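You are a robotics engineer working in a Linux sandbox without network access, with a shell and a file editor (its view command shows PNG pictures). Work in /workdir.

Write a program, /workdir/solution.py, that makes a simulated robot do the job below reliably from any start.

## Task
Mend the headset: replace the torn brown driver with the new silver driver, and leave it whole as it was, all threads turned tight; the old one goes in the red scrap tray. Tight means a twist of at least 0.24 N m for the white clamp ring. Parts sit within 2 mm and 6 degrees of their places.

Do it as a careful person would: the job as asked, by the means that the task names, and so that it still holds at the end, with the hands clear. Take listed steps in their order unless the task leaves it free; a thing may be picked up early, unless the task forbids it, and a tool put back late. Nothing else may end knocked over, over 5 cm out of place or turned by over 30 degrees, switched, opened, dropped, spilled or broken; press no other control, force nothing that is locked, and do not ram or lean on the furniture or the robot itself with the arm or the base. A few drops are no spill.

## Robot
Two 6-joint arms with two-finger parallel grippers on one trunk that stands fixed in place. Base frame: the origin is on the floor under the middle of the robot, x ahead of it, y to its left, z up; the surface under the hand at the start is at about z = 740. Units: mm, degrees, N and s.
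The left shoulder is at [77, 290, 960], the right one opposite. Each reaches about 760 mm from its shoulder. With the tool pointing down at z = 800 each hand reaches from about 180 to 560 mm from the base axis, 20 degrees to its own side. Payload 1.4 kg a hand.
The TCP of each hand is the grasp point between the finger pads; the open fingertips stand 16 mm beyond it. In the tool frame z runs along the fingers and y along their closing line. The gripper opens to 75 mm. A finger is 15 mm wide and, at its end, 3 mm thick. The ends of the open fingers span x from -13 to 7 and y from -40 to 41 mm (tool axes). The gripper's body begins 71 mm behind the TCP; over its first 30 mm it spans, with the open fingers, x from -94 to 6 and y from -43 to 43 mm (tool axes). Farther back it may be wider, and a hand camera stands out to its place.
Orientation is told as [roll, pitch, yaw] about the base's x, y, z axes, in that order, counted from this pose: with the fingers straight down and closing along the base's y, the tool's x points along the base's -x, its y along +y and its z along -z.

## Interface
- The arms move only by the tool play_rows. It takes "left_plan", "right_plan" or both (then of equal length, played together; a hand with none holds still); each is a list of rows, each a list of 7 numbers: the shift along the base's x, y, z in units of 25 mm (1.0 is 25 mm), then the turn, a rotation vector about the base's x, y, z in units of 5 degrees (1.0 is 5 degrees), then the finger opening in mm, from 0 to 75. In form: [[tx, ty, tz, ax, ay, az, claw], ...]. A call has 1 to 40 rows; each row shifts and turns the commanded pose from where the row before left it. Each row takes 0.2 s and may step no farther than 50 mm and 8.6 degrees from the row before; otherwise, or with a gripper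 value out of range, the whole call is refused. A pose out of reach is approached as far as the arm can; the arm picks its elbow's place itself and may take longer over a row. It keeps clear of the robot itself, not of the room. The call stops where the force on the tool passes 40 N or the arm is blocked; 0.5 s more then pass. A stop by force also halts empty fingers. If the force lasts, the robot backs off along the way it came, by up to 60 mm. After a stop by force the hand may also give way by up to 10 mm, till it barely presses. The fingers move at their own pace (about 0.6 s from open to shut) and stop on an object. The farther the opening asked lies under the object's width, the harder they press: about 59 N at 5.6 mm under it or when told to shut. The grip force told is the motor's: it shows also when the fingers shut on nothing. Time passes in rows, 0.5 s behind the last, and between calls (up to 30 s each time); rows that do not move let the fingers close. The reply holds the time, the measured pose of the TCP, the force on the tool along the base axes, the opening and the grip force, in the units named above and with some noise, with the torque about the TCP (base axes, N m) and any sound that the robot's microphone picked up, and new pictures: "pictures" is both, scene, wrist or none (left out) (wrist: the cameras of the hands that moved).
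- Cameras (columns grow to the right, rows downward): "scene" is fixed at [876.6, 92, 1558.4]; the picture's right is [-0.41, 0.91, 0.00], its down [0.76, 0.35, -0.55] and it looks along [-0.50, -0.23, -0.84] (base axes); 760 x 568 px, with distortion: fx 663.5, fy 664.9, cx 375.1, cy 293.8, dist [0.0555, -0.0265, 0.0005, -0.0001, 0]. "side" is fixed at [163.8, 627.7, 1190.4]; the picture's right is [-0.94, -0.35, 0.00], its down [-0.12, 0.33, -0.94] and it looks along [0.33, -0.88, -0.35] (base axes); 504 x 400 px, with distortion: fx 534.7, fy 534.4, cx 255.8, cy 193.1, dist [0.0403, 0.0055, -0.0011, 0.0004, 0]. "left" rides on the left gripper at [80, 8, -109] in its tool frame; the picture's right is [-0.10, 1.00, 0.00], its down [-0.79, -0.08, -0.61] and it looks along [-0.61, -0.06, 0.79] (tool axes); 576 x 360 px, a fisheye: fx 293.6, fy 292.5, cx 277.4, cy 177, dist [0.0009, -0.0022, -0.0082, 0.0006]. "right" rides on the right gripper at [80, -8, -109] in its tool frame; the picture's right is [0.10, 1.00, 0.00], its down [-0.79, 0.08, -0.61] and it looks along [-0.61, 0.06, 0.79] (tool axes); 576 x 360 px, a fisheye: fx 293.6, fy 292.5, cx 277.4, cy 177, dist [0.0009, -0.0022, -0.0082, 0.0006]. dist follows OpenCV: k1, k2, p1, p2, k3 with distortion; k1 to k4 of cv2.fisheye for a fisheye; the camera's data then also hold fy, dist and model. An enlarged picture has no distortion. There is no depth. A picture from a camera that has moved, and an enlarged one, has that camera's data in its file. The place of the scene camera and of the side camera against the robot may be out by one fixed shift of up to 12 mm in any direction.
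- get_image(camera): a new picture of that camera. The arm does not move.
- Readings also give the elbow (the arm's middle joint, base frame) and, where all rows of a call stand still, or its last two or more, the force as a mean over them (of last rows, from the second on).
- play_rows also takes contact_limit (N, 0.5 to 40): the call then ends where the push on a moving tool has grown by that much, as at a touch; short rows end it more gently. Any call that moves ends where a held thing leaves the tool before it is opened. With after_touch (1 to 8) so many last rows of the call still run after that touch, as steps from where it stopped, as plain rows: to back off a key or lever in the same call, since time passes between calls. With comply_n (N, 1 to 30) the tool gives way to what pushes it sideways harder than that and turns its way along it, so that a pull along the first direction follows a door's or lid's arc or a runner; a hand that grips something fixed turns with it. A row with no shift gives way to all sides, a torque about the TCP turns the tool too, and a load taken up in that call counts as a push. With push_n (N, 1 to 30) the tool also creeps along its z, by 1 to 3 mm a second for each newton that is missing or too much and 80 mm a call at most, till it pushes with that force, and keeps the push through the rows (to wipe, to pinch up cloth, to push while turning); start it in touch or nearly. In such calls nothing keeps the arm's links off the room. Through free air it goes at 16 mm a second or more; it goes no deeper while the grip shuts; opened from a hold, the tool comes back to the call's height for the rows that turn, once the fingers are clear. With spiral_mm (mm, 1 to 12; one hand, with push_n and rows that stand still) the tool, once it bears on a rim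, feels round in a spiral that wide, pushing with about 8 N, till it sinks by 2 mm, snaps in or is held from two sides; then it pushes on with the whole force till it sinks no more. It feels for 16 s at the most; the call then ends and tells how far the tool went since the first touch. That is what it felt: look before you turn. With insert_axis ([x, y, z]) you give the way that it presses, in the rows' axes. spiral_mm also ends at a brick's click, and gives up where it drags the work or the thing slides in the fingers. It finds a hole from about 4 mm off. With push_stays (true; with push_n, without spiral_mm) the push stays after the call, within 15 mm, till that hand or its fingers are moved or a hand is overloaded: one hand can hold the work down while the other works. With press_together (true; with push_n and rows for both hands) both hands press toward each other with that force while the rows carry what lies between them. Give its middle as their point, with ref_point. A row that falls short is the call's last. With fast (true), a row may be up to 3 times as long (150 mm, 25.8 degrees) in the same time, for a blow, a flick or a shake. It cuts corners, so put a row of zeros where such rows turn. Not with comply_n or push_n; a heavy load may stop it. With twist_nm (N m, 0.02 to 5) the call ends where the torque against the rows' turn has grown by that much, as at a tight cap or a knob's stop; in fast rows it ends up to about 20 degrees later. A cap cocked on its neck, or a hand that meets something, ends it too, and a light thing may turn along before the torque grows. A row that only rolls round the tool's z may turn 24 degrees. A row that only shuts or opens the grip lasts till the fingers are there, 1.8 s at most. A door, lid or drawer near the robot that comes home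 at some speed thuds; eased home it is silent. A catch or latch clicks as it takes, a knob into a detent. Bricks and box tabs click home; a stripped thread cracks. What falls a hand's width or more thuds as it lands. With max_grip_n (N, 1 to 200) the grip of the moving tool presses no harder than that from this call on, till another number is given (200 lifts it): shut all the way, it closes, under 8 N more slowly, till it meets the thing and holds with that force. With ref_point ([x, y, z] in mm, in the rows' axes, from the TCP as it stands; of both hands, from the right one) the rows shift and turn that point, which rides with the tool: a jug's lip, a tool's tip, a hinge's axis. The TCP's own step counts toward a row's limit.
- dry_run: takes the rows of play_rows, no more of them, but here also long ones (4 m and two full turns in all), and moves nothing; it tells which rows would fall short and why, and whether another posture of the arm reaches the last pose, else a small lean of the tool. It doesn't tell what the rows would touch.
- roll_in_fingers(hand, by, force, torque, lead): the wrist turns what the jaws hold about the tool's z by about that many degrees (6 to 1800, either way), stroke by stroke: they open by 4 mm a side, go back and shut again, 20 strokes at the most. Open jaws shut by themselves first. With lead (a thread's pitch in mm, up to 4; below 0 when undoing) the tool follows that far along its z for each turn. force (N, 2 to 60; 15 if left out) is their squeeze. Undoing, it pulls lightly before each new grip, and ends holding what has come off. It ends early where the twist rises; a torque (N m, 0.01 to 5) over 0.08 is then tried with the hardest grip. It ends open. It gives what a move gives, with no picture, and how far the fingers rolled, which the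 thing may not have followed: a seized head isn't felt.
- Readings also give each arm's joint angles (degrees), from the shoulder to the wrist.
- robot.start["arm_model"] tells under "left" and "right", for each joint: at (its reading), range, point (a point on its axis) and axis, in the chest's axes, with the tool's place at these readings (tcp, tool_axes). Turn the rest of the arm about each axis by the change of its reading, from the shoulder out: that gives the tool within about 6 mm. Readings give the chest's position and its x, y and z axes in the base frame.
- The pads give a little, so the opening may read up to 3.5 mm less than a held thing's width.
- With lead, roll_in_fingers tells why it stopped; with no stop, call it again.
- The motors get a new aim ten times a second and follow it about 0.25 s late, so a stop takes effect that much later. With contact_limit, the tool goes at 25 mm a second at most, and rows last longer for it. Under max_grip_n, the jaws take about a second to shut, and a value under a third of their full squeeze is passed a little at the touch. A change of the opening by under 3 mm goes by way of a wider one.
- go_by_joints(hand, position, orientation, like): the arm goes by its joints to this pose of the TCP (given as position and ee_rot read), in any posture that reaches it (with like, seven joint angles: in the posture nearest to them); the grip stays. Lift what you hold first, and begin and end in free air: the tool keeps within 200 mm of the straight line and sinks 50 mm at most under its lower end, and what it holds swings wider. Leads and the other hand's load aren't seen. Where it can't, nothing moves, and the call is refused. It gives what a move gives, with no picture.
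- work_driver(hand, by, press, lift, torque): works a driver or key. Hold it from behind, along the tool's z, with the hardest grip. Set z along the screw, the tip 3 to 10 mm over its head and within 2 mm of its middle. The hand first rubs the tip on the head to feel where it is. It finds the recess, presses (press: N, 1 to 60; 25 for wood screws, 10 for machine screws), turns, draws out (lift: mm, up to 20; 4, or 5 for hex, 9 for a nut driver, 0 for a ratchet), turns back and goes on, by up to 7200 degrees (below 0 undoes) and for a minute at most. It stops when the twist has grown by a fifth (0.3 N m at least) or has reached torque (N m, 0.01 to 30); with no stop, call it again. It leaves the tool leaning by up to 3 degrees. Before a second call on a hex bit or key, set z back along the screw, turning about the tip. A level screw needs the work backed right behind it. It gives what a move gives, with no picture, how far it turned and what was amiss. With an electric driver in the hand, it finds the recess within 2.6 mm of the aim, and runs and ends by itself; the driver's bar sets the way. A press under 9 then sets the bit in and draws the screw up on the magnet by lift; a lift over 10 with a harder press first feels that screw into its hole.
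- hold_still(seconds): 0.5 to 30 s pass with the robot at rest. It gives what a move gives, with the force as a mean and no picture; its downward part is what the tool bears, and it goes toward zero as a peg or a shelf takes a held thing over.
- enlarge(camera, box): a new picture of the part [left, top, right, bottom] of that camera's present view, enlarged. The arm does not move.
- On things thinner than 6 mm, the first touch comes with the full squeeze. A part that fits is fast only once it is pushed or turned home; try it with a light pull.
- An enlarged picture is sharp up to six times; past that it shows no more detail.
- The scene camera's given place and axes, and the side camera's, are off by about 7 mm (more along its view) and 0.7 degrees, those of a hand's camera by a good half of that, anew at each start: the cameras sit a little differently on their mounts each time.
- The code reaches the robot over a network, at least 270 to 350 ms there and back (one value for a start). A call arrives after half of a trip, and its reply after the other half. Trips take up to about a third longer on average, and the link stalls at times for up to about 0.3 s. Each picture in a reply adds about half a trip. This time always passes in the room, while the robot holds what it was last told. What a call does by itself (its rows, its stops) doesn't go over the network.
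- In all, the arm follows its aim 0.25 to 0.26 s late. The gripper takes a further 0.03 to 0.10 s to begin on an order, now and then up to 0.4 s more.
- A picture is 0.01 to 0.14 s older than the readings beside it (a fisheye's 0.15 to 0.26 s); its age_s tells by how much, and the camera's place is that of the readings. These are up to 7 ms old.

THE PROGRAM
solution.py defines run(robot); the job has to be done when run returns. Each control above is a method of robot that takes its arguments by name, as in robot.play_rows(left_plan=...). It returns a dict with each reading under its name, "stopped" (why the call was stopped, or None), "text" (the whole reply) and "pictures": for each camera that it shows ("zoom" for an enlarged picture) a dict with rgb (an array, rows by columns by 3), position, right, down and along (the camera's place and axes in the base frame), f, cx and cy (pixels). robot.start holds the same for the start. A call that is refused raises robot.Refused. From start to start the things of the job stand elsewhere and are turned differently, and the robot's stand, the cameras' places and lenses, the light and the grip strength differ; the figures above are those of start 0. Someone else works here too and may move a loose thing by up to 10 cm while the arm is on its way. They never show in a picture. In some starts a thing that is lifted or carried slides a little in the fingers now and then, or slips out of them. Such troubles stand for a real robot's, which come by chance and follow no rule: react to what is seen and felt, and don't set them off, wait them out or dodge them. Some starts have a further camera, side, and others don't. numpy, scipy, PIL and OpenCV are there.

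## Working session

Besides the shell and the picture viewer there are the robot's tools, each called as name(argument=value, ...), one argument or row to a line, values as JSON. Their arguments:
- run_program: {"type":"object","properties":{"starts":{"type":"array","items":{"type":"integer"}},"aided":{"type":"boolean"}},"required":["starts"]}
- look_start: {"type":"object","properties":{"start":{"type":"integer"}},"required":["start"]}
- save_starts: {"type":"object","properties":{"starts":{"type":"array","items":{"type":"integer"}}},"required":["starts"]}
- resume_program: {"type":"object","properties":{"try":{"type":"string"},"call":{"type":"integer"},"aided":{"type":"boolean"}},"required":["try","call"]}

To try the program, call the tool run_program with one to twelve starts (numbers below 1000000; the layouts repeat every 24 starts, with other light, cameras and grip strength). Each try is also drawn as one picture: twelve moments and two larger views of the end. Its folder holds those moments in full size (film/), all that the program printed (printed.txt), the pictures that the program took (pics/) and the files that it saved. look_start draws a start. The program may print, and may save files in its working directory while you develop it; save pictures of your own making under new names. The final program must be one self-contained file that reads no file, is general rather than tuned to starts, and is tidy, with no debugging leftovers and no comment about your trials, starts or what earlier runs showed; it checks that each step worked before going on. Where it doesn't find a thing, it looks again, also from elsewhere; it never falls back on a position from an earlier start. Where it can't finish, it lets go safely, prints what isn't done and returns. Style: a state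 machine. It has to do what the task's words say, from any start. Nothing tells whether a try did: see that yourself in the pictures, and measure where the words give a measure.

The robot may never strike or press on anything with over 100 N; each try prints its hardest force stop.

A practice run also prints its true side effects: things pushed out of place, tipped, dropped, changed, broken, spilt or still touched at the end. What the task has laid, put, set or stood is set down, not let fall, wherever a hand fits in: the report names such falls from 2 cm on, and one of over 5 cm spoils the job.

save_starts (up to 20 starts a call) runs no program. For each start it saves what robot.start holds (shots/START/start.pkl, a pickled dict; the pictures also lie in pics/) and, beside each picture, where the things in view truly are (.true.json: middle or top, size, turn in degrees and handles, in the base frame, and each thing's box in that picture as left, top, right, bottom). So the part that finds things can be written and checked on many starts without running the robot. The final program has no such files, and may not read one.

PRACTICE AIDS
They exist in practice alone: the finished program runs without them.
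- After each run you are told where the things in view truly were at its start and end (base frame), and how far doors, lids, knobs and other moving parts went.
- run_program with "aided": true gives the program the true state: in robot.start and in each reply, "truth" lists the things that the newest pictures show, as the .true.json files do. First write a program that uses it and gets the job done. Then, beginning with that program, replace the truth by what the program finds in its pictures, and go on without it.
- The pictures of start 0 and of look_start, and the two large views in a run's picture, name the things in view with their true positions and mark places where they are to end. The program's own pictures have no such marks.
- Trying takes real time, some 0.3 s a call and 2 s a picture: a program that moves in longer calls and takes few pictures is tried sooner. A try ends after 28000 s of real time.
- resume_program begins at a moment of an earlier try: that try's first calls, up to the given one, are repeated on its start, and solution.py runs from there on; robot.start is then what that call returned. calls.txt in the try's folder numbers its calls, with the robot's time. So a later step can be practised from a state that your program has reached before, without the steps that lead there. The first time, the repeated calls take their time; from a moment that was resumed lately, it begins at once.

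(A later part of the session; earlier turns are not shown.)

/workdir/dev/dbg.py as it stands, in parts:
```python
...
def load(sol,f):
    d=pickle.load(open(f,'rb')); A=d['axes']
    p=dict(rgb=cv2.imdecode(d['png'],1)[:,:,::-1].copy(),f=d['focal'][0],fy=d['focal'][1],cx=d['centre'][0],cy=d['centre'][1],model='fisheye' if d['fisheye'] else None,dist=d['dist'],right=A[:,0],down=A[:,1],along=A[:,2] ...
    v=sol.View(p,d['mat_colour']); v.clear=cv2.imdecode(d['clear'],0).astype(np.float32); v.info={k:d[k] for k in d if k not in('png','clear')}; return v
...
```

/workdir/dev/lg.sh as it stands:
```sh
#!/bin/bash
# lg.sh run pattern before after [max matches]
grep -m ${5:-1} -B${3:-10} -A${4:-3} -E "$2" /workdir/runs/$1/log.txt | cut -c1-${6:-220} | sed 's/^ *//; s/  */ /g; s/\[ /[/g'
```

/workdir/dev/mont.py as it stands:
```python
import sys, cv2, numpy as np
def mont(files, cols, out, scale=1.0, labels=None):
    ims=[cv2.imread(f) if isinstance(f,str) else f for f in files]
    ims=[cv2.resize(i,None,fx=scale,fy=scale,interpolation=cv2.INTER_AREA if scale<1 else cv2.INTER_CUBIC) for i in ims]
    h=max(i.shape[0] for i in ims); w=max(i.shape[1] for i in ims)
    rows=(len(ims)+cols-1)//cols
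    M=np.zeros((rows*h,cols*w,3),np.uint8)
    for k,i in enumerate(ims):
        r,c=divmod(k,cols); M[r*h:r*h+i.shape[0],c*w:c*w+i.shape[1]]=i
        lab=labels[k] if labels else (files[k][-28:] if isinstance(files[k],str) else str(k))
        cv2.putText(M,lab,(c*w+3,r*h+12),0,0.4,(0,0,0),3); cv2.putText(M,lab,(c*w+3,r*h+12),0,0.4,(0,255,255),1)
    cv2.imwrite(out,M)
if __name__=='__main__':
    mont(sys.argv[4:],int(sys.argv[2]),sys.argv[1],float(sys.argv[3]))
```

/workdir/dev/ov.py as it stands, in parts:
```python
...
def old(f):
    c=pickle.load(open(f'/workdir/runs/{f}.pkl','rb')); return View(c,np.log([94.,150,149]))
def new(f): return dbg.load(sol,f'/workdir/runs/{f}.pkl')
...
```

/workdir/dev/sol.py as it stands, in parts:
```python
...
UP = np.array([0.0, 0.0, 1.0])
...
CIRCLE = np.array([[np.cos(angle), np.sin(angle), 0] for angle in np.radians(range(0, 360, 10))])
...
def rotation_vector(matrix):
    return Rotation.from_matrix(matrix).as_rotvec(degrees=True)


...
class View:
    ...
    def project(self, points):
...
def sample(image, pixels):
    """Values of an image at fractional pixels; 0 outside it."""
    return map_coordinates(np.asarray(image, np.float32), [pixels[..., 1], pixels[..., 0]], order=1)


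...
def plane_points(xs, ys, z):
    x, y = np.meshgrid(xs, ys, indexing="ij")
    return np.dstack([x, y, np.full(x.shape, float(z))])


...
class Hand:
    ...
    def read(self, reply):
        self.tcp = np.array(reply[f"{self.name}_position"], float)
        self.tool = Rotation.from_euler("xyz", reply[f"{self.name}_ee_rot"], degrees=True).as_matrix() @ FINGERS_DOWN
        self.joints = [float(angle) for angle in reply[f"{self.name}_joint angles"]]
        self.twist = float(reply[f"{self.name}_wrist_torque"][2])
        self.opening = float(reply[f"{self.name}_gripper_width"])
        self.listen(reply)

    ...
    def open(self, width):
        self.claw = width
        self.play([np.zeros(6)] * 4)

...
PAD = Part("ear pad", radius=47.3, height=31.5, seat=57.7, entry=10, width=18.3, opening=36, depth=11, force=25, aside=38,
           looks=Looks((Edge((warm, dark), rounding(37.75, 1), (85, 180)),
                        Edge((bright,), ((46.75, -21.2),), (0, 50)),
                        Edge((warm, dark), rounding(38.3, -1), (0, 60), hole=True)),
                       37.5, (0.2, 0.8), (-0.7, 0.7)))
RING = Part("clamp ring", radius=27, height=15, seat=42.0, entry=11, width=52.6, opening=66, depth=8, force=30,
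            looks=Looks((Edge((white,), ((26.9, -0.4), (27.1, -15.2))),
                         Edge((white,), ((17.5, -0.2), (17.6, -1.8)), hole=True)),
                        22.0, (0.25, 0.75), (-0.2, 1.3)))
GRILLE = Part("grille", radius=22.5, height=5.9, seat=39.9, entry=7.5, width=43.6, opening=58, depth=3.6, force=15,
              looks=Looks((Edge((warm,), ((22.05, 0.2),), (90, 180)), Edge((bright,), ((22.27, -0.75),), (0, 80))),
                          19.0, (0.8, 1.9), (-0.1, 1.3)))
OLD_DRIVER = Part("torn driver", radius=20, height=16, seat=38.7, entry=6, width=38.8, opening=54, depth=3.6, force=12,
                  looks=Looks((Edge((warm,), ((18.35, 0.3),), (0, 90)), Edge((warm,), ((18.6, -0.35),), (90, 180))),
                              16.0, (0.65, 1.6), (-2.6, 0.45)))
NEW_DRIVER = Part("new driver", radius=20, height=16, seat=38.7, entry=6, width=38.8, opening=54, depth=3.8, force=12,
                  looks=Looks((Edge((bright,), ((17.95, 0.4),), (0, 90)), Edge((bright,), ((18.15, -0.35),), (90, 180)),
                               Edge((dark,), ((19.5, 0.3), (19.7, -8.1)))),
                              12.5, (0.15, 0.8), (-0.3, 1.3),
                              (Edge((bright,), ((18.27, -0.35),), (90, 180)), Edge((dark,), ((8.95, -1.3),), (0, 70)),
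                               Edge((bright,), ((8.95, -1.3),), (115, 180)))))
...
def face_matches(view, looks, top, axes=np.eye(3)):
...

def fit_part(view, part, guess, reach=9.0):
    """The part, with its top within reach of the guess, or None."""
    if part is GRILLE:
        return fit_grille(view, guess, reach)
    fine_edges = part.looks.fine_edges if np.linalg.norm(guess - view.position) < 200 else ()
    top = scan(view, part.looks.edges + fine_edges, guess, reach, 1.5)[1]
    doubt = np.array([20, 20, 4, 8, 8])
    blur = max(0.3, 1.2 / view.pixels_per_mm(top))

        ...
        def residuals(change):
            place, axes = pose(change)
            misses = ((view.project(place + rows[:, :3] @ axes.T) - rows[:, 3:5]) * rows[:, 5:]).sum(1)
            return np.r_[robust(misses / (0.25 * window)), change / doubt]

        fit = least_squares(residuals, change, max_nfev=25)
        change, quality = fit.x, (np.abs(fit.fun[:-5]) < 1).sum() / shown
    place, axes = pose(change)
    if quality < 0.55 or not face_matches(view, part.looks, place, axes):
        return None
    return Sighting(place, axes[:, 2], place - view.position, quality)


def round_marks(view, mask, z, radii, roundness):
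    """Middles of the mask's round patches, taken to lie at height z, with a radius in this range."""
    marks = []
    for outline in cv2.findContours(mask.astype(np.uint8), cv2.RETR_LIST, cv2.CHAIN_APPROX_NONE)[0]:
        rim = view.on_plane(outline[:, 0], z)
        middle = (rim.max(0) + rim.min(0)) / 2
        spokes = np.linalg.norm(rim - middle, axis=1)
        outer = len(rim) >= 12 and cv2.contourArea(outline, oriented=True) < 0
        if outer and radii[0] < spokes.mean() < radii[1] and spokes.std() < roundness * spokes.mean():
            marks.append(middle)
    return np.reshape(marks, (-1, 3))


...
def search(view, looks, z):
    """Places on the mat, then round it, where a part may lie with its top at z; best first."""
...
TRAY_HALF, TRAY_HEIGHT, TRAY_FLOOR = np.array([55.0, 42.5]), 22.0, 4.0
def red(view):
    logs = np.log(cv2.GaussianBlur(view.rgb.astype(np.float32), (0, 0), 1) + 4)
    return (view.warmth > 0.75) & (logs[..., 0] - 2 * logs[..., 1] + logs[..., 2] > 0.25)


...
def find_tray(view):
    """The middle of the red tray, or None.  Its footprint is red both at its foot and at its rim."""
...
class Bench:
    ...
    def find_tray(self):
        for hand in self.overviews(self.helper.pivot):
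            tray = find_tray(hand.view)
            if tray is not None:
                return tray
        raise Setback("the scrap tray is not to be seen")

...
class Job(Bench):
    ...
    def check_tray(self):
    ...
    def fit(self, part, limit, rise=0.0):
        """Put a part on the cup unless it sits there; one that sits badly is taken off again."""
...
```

```bash
cd /workdir/dev; cat ov2.py; cat > t_fit.py <<'E'
import sol,dbg,sys,numpy as np,cv2,re
from sol import *
from mont import mont
src=open('sol.py').read()
i=src.index('def fit_part'); j=src.index('def round_marks')
code=src[i:j].replace("    if quality < ","    print('   q',round(quality,2),'face',face_matches(view, part.looks, place, axes),place,rotation_vector(axes),len(rows),shown); LAST[:]=[place,axes,rows,np.abs(fit.fun[:-5])<1]\n    if quality < ")
LAST=[]; exec(code)
part=getattr(sol,sys.argv[1]); ims=[]
for f in sys.argv[2:]:
    v=dbg.load(sol,f'/workdir/runs/{f}.pkl'); print(f); g=v.info['point']+4*UP
    LAST[:]=[]; fit_part(v,part,g); im=v.rgb.copy()
    if LAST:
        place,axes,rows,ok=LAST
        for r,o in zip(rows,ok):
            cv2.circle(im,tuple(np.round(r[3:5]).astype(int)),2,(0,255,0) if o else (255,0,0),-1)
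            cv2.circle(im,tuple(np.round(v.project(place+r[:3]@axes.T)).astype(int)),1,(0,0,255),-1)
    ims.append(im[:,:,::-1])
mont(ims,min(3,len(ims)),'m.png',0.8,sys.argv[2:])
E
python3 t_fit.py RING 043_start43/v0232z 043_start31/v0242z 043_start40/v0389z 043_start40/v0900z 043_start40/v0928z 043_start31/v0292z
```

```text
import sol,dbg,pickle,sys,numpy as np,cv2
from sol import *
from mont import mont
def draw(v,part,top,axis=UP,edges=None):
    im=v.rgb[:,:,::-1].copy(); ax=rotation(np.degrees(np.cross(UP,axis)))
    for e in edges or part.looks.edges:
        p,ac=edge_points(e,v,top,ax); px,st,_=line_normals(v,top+p@ax.T,ac@ax.T); blur=max(0.3,1.2/v.pixels_per_mm(top))
        o=np.linspace(-1.3,1.3,41); line=px[:,None]+o[:,None]*st[:,None]; d=e.drop(v,line-blur*st[:,None],line+blur*st[:,None])
        for q,dd in zip(px,d):
            good=dd.max()>.1 and abs(o[dd.argmax()])<.43; cv2.circle(im,tuple(int(x) for x in q),2,(0,255,0) if good else (0,0,255) if dd.max()>.1 else (255,0,255),-1)
    return im
if __name__=='__main__':
    al=pickle.load(open('/tmp/fits.pk','rb')); P={p.name:p for p in (PAD,RING,GRILLE,OLD_DRIVER,NEW_DRIVER)}; ims=[];names=[]
    for f,n,g in al:
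        if any(k in f for k in sys.argv[3:]):
            v=dbg.load(sol,f); s=fit_part(v,P[n],g); ims.append(draw(v,P[n],s.top if s else g,s.axis if s else UP)); names.append(f[14:-4])
    mont(ims,int(sys.argv[1]),'/workdir/dev/m.png',float(sys.argv[2]),names)
043_start43/v0232z
   q 0.78 face False [61.1 30.1 45.1] [0.2 0.3 0. ] 128 128
043_start31/v0242z
   q 0.82 face False [62.9 30.  45. ] [0.1 0.5 0. ] 128 128
043_start40/v0389z
   q 0.76 face False [64.7 29.8 45.2] [-0.4  1.4  0. ] 111 129
043_start40/v0900z
   q 0.77 face False [ 59.3 332.9  15.6] [0.1 0.1 0. ] 130 130
043_start40/v0928z
   q 0.76 face False [ 59.4 332.3  15.6] [0.3 0.1 0. ] 129 129
043_start31/v0292z
   q 0.84 face False [63.3 29.8 44.9] [0.  0.4 0. ] 128 128
```

View /workdir/dev/m.png

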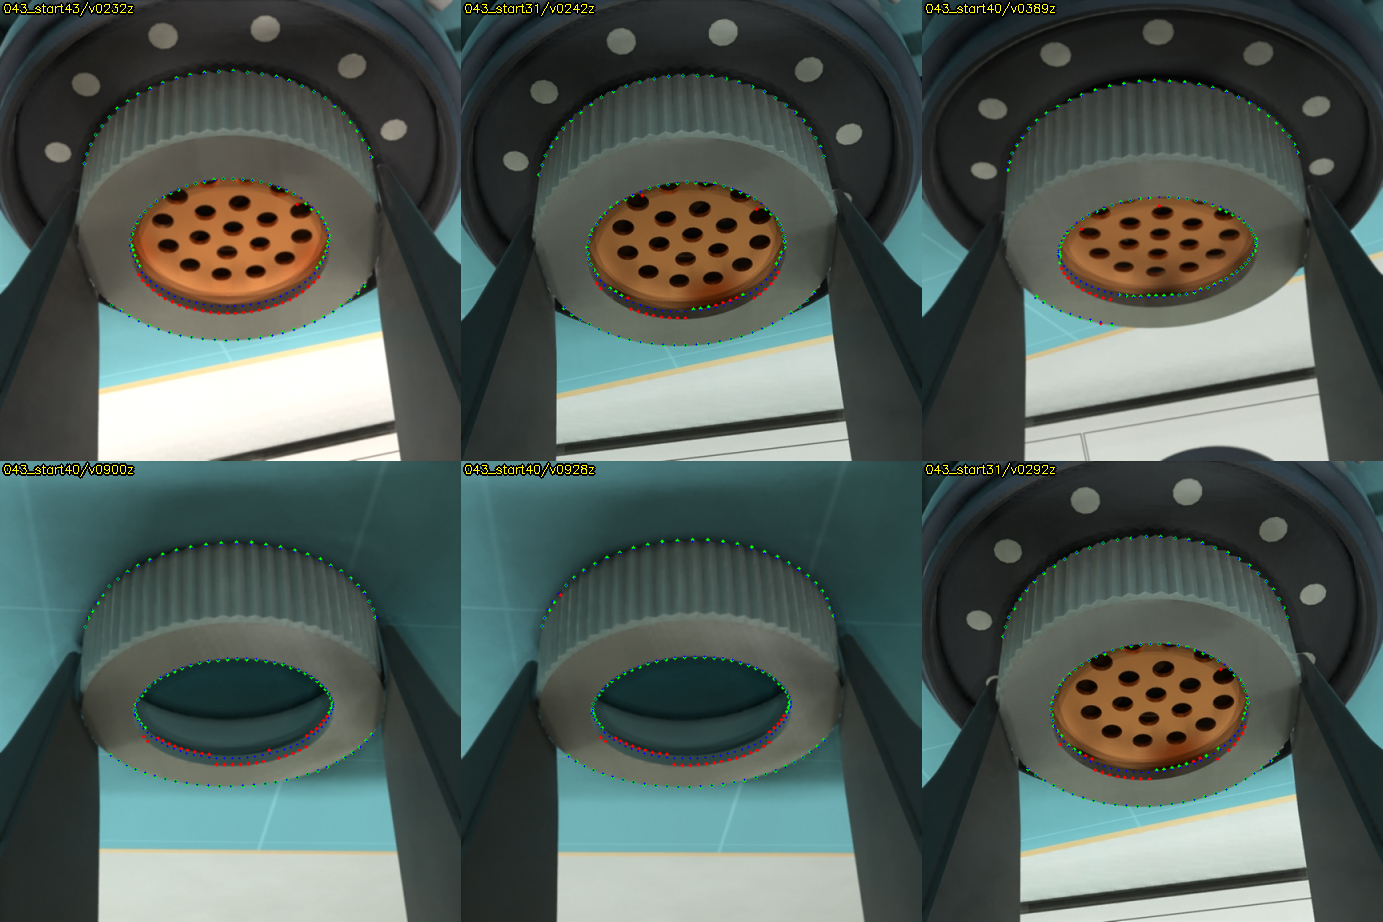

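```bash
cd /workdir/dev; cat idx.py; cat > t_face.py <<'E'
import sol,dbg,sys,numpy as np,cv2,re,glob,collections
from sol import *
from multiprocessing import Pool
P={p.name:p for p in (PAD,RING,GRILLE,OLD_DRIVER,NEW_DRIVER)}
def items(run):
    n=None;out=[]
    zs=sorted(int(f[-9:-5]) for f in glob.glob(run+'/v*z.pkl')); last=0; used=set()
    for l in open(run+'/log.txt'):
        m=re.match(r'\s+\[(\d+)\]',l)
        if m: last=int(m[1])
        m=re.match(r'\s+fit ([a-z ]+): guess=\[(.*?)\] top=\[(.*?)\]',l)
        if m:
            g=np.array(m[2].split(),float); top=np.array(m[3].split(),float)
            c=[z for z in zs if last<z<=last+3]
            if c and m[1]!='grille': out.append((run,c,m[1],g,top))
    return out
def one(a):
    run,c,name,g,top=a
    vs=[dbg.load(sol,f'{run}/v{z:04d}z.pkl') for z in c]; v=min(vs,key=lambda v:np.linalg.norm(v.info['point']-g+[0,0,4]))
    px=v.project(top+P[name].looks.face_radius*CIRCLE); px=px[sample(v.clear,px)>0.9]
    return name,run[-7:],np.percentile(sample(v.warmth,px),[25,75]),np.percentile(sample(v.light,px),[25,75])
A=sum([items(r) for a in sys.argv[1:] for r in sorted(glob.glob('/workdir/runs/'+a))],[])
R=Pool(2).map(one,A); np.set_printoptions(precision=2)
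for n in P:
    r=[x for x in R if x[0]==n]
    if r:
        w=np.array([x[2] for x in r]); l=np.array([x[3] for x in r])
        print(n,len(r),'warm',np.percentile(w[:,0],[0,2,50]),np.percentile(w[:,1],[50,98,100]),'light',np.percentile(l[:,0],[0,2,50]),np.percentile(l[:,1],[50,98,100]),P[n].looks.face_warmth,P[n].looks.face_light)
E
python3 t_face.py '043_*'; ./lg.sh 043_start47 "== check_tray" 8 30
```

```text
"""index of zoom views by the part that was fitted in them, from the logs"""
import re,glob,os,numpy as np
def fits(run):
    """yields (file, part name, guess)"""
    L=open(f'/workdir/runs/{run}/log.txt').read().split('\n'); zs=sorted(int(os.path.basename(f)[1:5]) for f in glob.glob(f'/workdir/runs/{run}/v*z.pkl'))
    n=0; k=0; out=[]; prev=None
    for l in L:
        m=re.match(r'\s+\[(\d+)\]',l)
        if m: n=int(m.group(1)); k=0; prev=None; continue
        m=re.match(r'\s+fit ([a-z ]+): guess=\[([^\]]*)\]',l)
        if l.startswith('      cup'): k+=1; prev='cup'; continue
        if m:
            g=np.array(m.group(2).split(),float)
            nz=[z for z in zs if z>n]
            if not nz: continue
            import pickle
            # candidates: the next few zooms; take the one whose aim suits
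            best=None
            for z in nz[:4]:
                if z>n+4: break
                d=pickle.load(open(f'/workdir/runs/{run}/v{z:04d}z.pkl','rb')); p=d['point']
                e=min(np.linalg.norm(p-(g-[0,0,4])),np.linalg.norm(p-g),np.linalg.norm(p[:2]-g[:2])+1.5 if p[2] in (38,48) else 99)
                if best is None or e<best[0]-1e-6: best=(e,z)
            if best and best[0]<5: out.append((f'/workdir/runs/{run}/v{best[1]:04d}z.pkl',m.group(1),g))
    seen=set(); res=[]
    for o in out:
        if o[:2] not in seen: seen.add(o[:2]); res.append(o)
    return res
ear pad 109 warm [0.23 0.27 0.4 ] [0.42 0.44 0.45] light [-0.82 -0.69 -0.35] [0.25 0.43 0.48] (0.2, 0.8) (-0.7, 0.7)
clamp ring 224 warm [0.45 0.45 0.47] [0.49 0.5  0.52] light [-0.23 -0.16  0.19] [0.34 0.67 0.73] (0.25, 0.75) (-0.2, 1.3)
torn driver 74 warm [0.37 0.55 0.93] [1.06 1.13 1.15] light [-1.85 -1.53 -0.43] [-0.2   0.22  0.31] (0.65, 1.6) (-2.6, 0.45)
new driver 126 warm [0.42 0.43 0.44] [0.45 0.46 0.47] light [-0.14 -0.06  0.22] [0.46 0.61 0.72] (0.15, 0.8) (-0.3, 1.3)
[447] shut 12 w=39.0 moved=[0. 0. 0.] lag=[0.6 -0.2 1.5]
[448] look r tip=[-20.4 -41.4 6.9] rpy=[-0.3 -18.8 42.8] jump=[-0.1 0.2 -0. ] n=[162] w=39.0
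fit torn driver: guess=[-20.6 -42.3 16. ] top=[-23.6 -44.1 18.4] at_h=[-21.2 -41.4 16. ] lean=0.9 q=1.00
[454] look r tip=[43.4 -244.4 49.6] rpy=[0.1 -19. 19.8] jump=[1. 3.6 1.5] n=[240] w=39.0
[461] descend () {'above': 9} ok=True steps=5 tip-goal=[0.2 -0.2 9.9]
[462] look r tip=[39.1 -251.6 21.1] rpy=[-0. -18. 19.5] jump=[0.1 0.3 0.5] n=[189] w=39.0
[466] descend () {'stall': 4} ok=True steps=4 tip-goal=[0.4 -0. 0.5]
check tray
== check_tray at call 470, t=672.8, real 01:54:10
[474] look r tip=[-193.8 -334.5 215.8] rpy=[-0.9 -12.8 49.1] jump=[1.2 -1.5 -0.1] n=[330, 335] w=74.6
scrap old driver
== scrap_old_driver at call 474, t=679.7, real 01:54:20
[475] look r tip=[-193.9 -334.7 215.8] rpy=[-0.9 -12.8 49.2] jump=[0.1 -0.3 0. ] n=[328, 330] w=74.6
[476] look r tip=[-194.1 -334.6 215.8] rpy=[-0.9 -12.8 49.2] jump=[-0. 0.2 0.2] n=[320, 317] w=74.6
fit torn driver: guess=[25. 192.5 16. ] None
fit torn driver: guess=[45. -300. 16.] None
fit torn driver: guess=[90. -250. 16.] None
[480] look l tip=[-181.7 180.3 217.9] rpy=[0. -12.7 -30. ] jump=[-0.9 -2.9 1.7] n=[349, 355] w=75.0
[482] look r tip=[-40.5 -322.8 143.8] rpy=[0.4 -11.5 13.4] jump=[-1.7 2.8 0.3] n=[406, 395] w=74.6
fit torn driver: guess=[25. 190. 16.] top=[11.9 144.9 35.7] at_h=[26.2 191.9 16. ] lean=10.0 q=0.75
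[485] look l tip=[-181.5 180.3 217.5] rpy=[-0. -12.7 -30. ] jump=[0.3 0. -0.4] n=[366, 369] w=75.0
[486] look r tip=[-193.1 -336.1 216. ] rpy=[-1.3 -12.6 49.1] jump=[1.7 -2.6 -0.8] n=[319, 321] w=74.6
[489] look l tip=[32.5 190.1 48.7] rpy=[-0. -12.6 -0.2] jump=[1.1 2. -0. ] n=[245] w=54.1
fit torn driver: guess=[26.2 191.9 16. ] None
fit torn driver: guess=[22.5 217.5 16. ] None
setback: the torn driver is no longer where it was
scrap old driver
== scrap_old_driver at call 495, t=725.4, real 01:55:43
[496] look r tip=[-194. -336.4 215.8] rpy=[-1.1 -12.5 49.3] jump=[0.1 -0.6 0.2] n=[304, 303] w=74.6
[498] look l tip=[-179.8 182.6 217.9] rpy=[0.7 -12.6 -29. ] jump=[-0.9 -0.8 0.5] n=[370, 386] w=74.9
[499] look r tip=[-194.6 -335.6 215.5] rpy=[-1.1 -12.4 49.3] jump=[-0.2 0.8 -0.2] n=[313, 315] w=74.6
fit torn driver: guess=[25. 192.5 16. ] None
fit torn driver: guess=[45. -300. 16.] None
fit torn driver: guess=[-7.5 -245. 16. ] None
[504] look l tip=[-26. 161.1 143.1] rpy=[-0.2 -11.5 -4.4] jump=[1.2 3.3 -0.3] n=[383, 150] w=74.9
fit torn driver: guess=[5. -200. 16.] None
fit torn driver: guess=[32.5 -290. 16. ] None
[508] look l tip=[-147.4 156.8 141.5] rpy=[-0.3 -11.7 -5.7] jump=[0.2 -1.1 -0.1] n=[406, 69] w=74.9
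fit torn driver: guess=[0. -195. 16.] None
```

```bash
cd /workdir/dev; cat > t_tray.py <<'E'
import sol,dbg,sys,numpy as np,cv2,re,glob
from sol import *
from mont import mont
ims=[];ns=[]
for run in sorted(glob.glob('/workdir/runs/04[03]_*'))+sorted(glob.glob('/workdir/runs/038_*')):
    L=open(run+'/log.txt').read()
    m=re.search(r'== check_tray.*\n\s+\[(\d+)\] look',L)
    if not m: continue
    v=dbg.load(sol,f'{run}/v{int(m[1]):04d}w.pkl'); t=find_tray(v)
    if t is None: print(run,None); continue
    points = (t + plane_points(*[np.arange(-36, 37, 2)] * 2, TRAY_HEIGHT - 2)).reshape(-1, 3)
    points = points[np.linalg.norm(points[:, :2] - t[:2], axis=1) < 36]
    print(run[-11:],t,sample(~red(v) & (v.clear > 0), v.project(points)).mean().round(2),sample(v.clear, v.project(points)).mean().round(2))
    c=v.project(t).astype(int); im=v.rgb[:,:,::-1].copy(); im[(v.clear==0)]//=2
    ims.append(cv2.resize(im[max(c[1]-60,0):c[1]+60,c[0]-60:c[0]+60],(300,300))); ns.append(run[-11:])
mont(ims,5,'m.png',0.8,ns)
E
python3 t_tray.py
```

```text
040_start38 [ -37.5 -280.     0. ] 0.31 1.0
043_start29 [ -40. -280.    0.] 0.29 1.0
043_start31 [ -10.2 -219.5    0. ] 0.15 0.63
043_start35 [ -40. -280.    0.] 0.31 1.0
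043_start37 [  -5.8 -197.5    0. ] 0.29 1.0
043_start38 [ -40. -280.    0.] 0.3 1.0
043_start40 [ -12.7 -220.8    0. ] 0.29 1.0
043_start44 [ -40. -280.    0.] 0.3 1.0
043_start46 [ -40. -280.    0.] 0.3 1.0
043_start47 [  41.4 -249.3    0. ] 0.09 0.43
/038_start0 [ -37.5 -280.1    0. ] 0.31 1.0
/workdir/runs/038_start2 None
/038_start9 [ -14.2 -213.3    0. ] 0.15 0.56
```

View /workdir/dev/m.png

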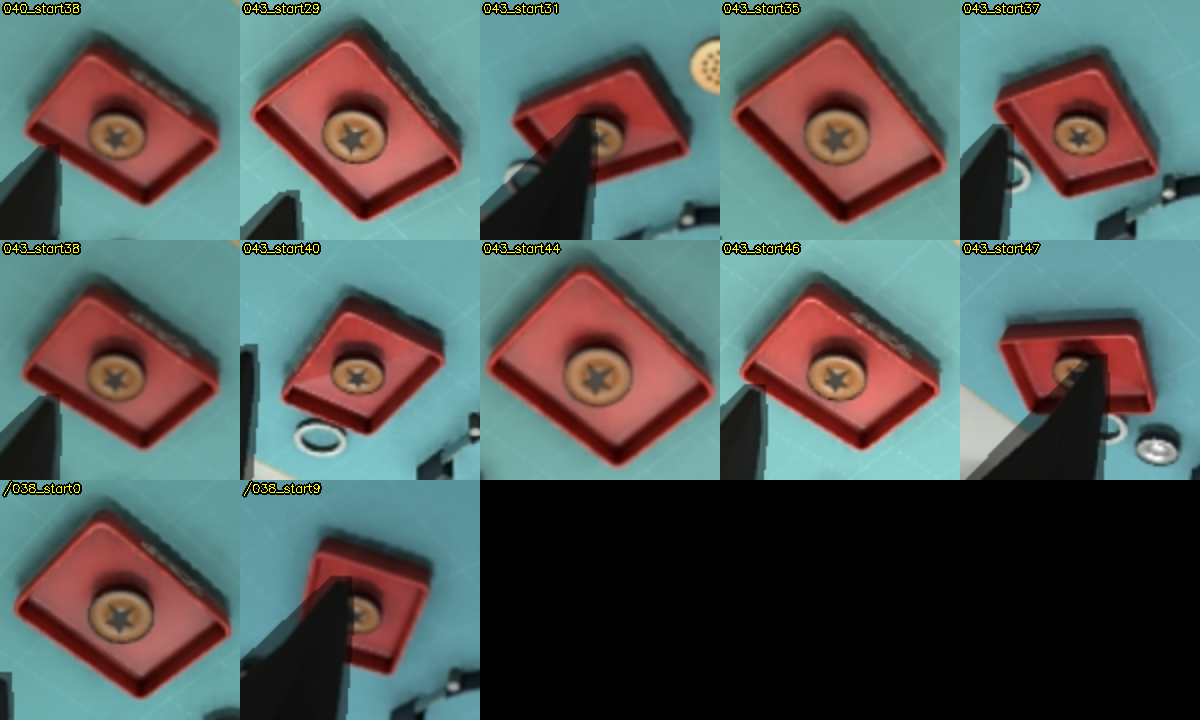

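```bash
cd /workdir/dev; ./lg.sh 043_start26 "TEXT" 5 0 2 620; echo; ./lg.sh 043_start26 "no free spot" 6 0 1; echo; ./lg.sh 043_start31 "no spot stays free" 14 8 1 520;
```

```text
[292] look l tip=[62.4 28.5 35.1] rpy=[-0.1 -12.7 -68.4] jump=[-0. -0. 0.1] n=[209] w=43.9
fit grille: guess=[61.5 29.9 39.9] top=[61.6 30.1 40. ] at_h=[61.7 30. 39.9] lean=0.6 q=1.00
[300] look l tip=[61.4 30.5 41.1] rpy=[-0.2 -12. -68.3] jump=[0.5 0.4 -0.5] n=[230] w=43.9
cup [60.7 30.4 -0.2]
[306] look l tip=[-3. 104.8 23.1] rpy=[0.1 -12.7 -74.7] jump=[0.4 -0.2 1. ] n=[151] w=43.9
TEXT t: 505.8 | left_position: [235.8, 339.4, 819.4] | left_ee_rot: [2.4, -10.9, 13.2] | left_force: [2.0, -0.6, -0.8] | left_wrist_torque: [0.01, 0.01, 0.06] | left_gripper_width: 43.9 | left_finger_force: 13.9 | left_joint angles: [-10.5, -8.4, 0.0, 150.8, 26.8, 92.9, 2.6] | left_elbow: [40.0, 297.7, 1219.5] | left hand out of reach, approached as far as the arm can: row 12 (row 12: the arm would meet the robot's body; short by 8.0 mm and 2.0 degrees) | right_position: [306.8, -295.6, 982.6] | right_ee_rot: [3.8, -10.8, 24.0] | right_force: [-0.1, 0.1, 0.4] | right_wrist_torque: [0.0, 0.0, 0.0] | right_grip
--
scrap old driver
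== scrap_old_driver at call 380, t=None, real 01:53:12
[381] look r tip=[-325.1 -193.7 216.6] rpy=[0.2 -12.9 -15.6] jump=[-0.4 -0.7 -1.2] n=[174, 170] w=75.0
[385] look l tip=[33. 190.6 212.6] rpy=[-0.1 -11.9 -89.5] jump=[-4. -1. -0.9] n=[244, 245] w=45.1
fit torn driver: guess=[-45. 187.5 16. ] top=[-41.3 187.8 22.4] at_h=[-43. 185.4 16. ] lean=5.7 q=0.79
TEXT t: 630.1 | left_position: [291.6, 235.4, 978.6] | left_ee_rot: [0.7, -9.4, -45.5] | left_force: [1.2, -0.3, -0.9] | left_wrist_torque: [0.0, -0.05, 0.03] | left_gripper_width: 45.1 | left_finger_force: 0.1 | left_joint angles: [17.8, -6.5, 0.0, 110.1, 67.7, 86.3, -27.3] | left_elbow: [52.8, 303.8, 1223.4] | right_position: [258.1, 54.6, 873.1] | right_ee_rot: [2.8, -13.4, 55.4] | right_force: [-1.5, -3.7, -0.6] | right_wrist_torque: [0.03, 0.01, 0.02] | right_gripper_width: 54.1 | right_finger_force: 0.0 | right_joint angles: [59.6, 29.6, 0.0, 90.8, 45.9, 88.2, 4.1] | right_elbow: [136.6, -171.6, 1187.1]

[361] shut 12 w=38.9 moved=[0.1 -0.1 0. ] lag=[-0.4 -1.5 1.9]
[362] look l tip=[61.6 28.8 35.2] rpy=[-0.2 -12.9 -68.8] jump=[0.5 0.2 0.1] n=[186] w=38.9
fit torn driver: guess=[60.7 30.7 38.7] top=[60.7 31.1 39.5] at_h=[60.9 30.3 38.7] lean=0.7 q=0.93
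[369] look l tip=[60.1 32.8 38.9] rpy=[-0.3 -11.8 -68.8] jump=[-0.1 -0. -0.6] n=[197] w=38.9
cup [60.6 30.5 -0.2]
[375] look l tip=[-43.4 183.5 35.7] rpy=[-0.3 -12.6 -79.2] jump=[0. -0.9 0.4] n=[136] w=38.9
setback: there is no free spot within reach

[382] look l tip=[63.7 29.9 49.6] rpy=[-0.1 -12.7 -13.3] jump=[-0.2 0.1 -0.3] n=[199] w=57.8
cup [62.4 30.5 0.1]
fit grille: guess=[62.4 30.5 40.9] top=[62. 30.8 40.2] at_h=[61.3 31. 40.9] lean=0.2 q=1.00
[384] descend () {'above': 7.1} ok=True steps=1 tip-goal=[0.6 -0.5 7.7]
[388] descend () {'stall': 3} ok=True steps=4 tip-goal=[-0.1 -0.2 0.1]
[393] shut 15 w=43.6 moved=[0.6 -0. -0.4] lag=[0.9 -0.1 1.3]
[394] look l tip=[64.1 29.3 36.1] rpy=[-0.1 -12.9 -13.4] jump=[0.1 -0.8 0.1] n=[210] w=43.6
fit grille: guess=[62.2 30.7 39.9] top=[61.9 29.8 40.1] at_h=[62.1 29.7 39.9] lean=0.1 q=1.00
[401] look l tip=[63.1 29.8 41.3] rpy=[0. -12.6 -13.4] jump=[-0.1 0.1 -0.4] n=[216] w=43.6
cup [62.3 30.4 -0.1]
[407] look l tip=[-7.9 219.4 27.5] rpy=[-0.1 -12.8 13.2] jump=[0.2 -1. -0.1] n=[218] w=43.6
[412] look l tip=[-103. 204.1 26.6] rpy=[-0.1 -12.4 14.5] jump=[0.6 0.1 0. ] n=[170] w=43.3
[416] look l tip=[23.1 282.8 28.7] rpy=[-0.1 -12.8 20.4] jump=[-0.8 -0.5 -0.5] n=[149] w=43.3
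[421] look l tip=[-97.8 301.7 26.7] rpy=[-0.2 -12.8 31.3] jump=[0.1 1. -0.3] n=[204] w=43.3
setback: no spot stays free for the grille
[425] look l tip=[-59.2 311. 27.5] rpy=[-0.2 -12.3 29.4] jump=[-0.8 0.9 0.2] n=[212] w=43.3
[429] look l tip=[-34.4 319. 28. ] rpy=[-0.2 -12.6 28.6] jump=[-0. -0.1 -0.1] n=[186] w=43.3
[434] look l tip=[70.1 294.3 29.8] rpy=[-0.1 -12.8 19.9] jump=[-0.3 0. -0.1] n=[131] w=43.3
[440] look l tip=[-22.5 -39. 30.6] rpy=[-0.1 -12.8 -26.5] jump=[1.7 -1.2 1.5] n=[267] w=43.3
setback: no spot stays free for the grille
[444] look l tip=[-97.6 -144.5 27.1] rpy=[-0.1 -12.6 -45. ] jump=[-0.1 -0.8 -0.6] n=[173] w=43.3
TEXT t: 661.7 | left_position: [321.8, -57.5, 823.6] | left_ee_rot: [-2.8, -8.9, -53.0] | left_force: [-3.4, 5.5, -0.4] | left_wrist_torque: [-0.03, 0.01, -0.01] | left_gripper_width: 43.3 | left_finger_force: 10.5 | left_joint angles: [52.7, 45.8, 0.0, 75.7, 49.7, 87.1, -0.2] | left_elbow: [188.4, 131.8, 1144.3] | left hand out of reach, approached as far as the arm can: row 5 (row 5: the arm would meet the other arm; short by 5.0 mm and 0.0 degrees) | right_position: [259.3, -169.6, 986.2] | right_ee_rot: [-0
setback: the left arm was stopped: out of reach
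```

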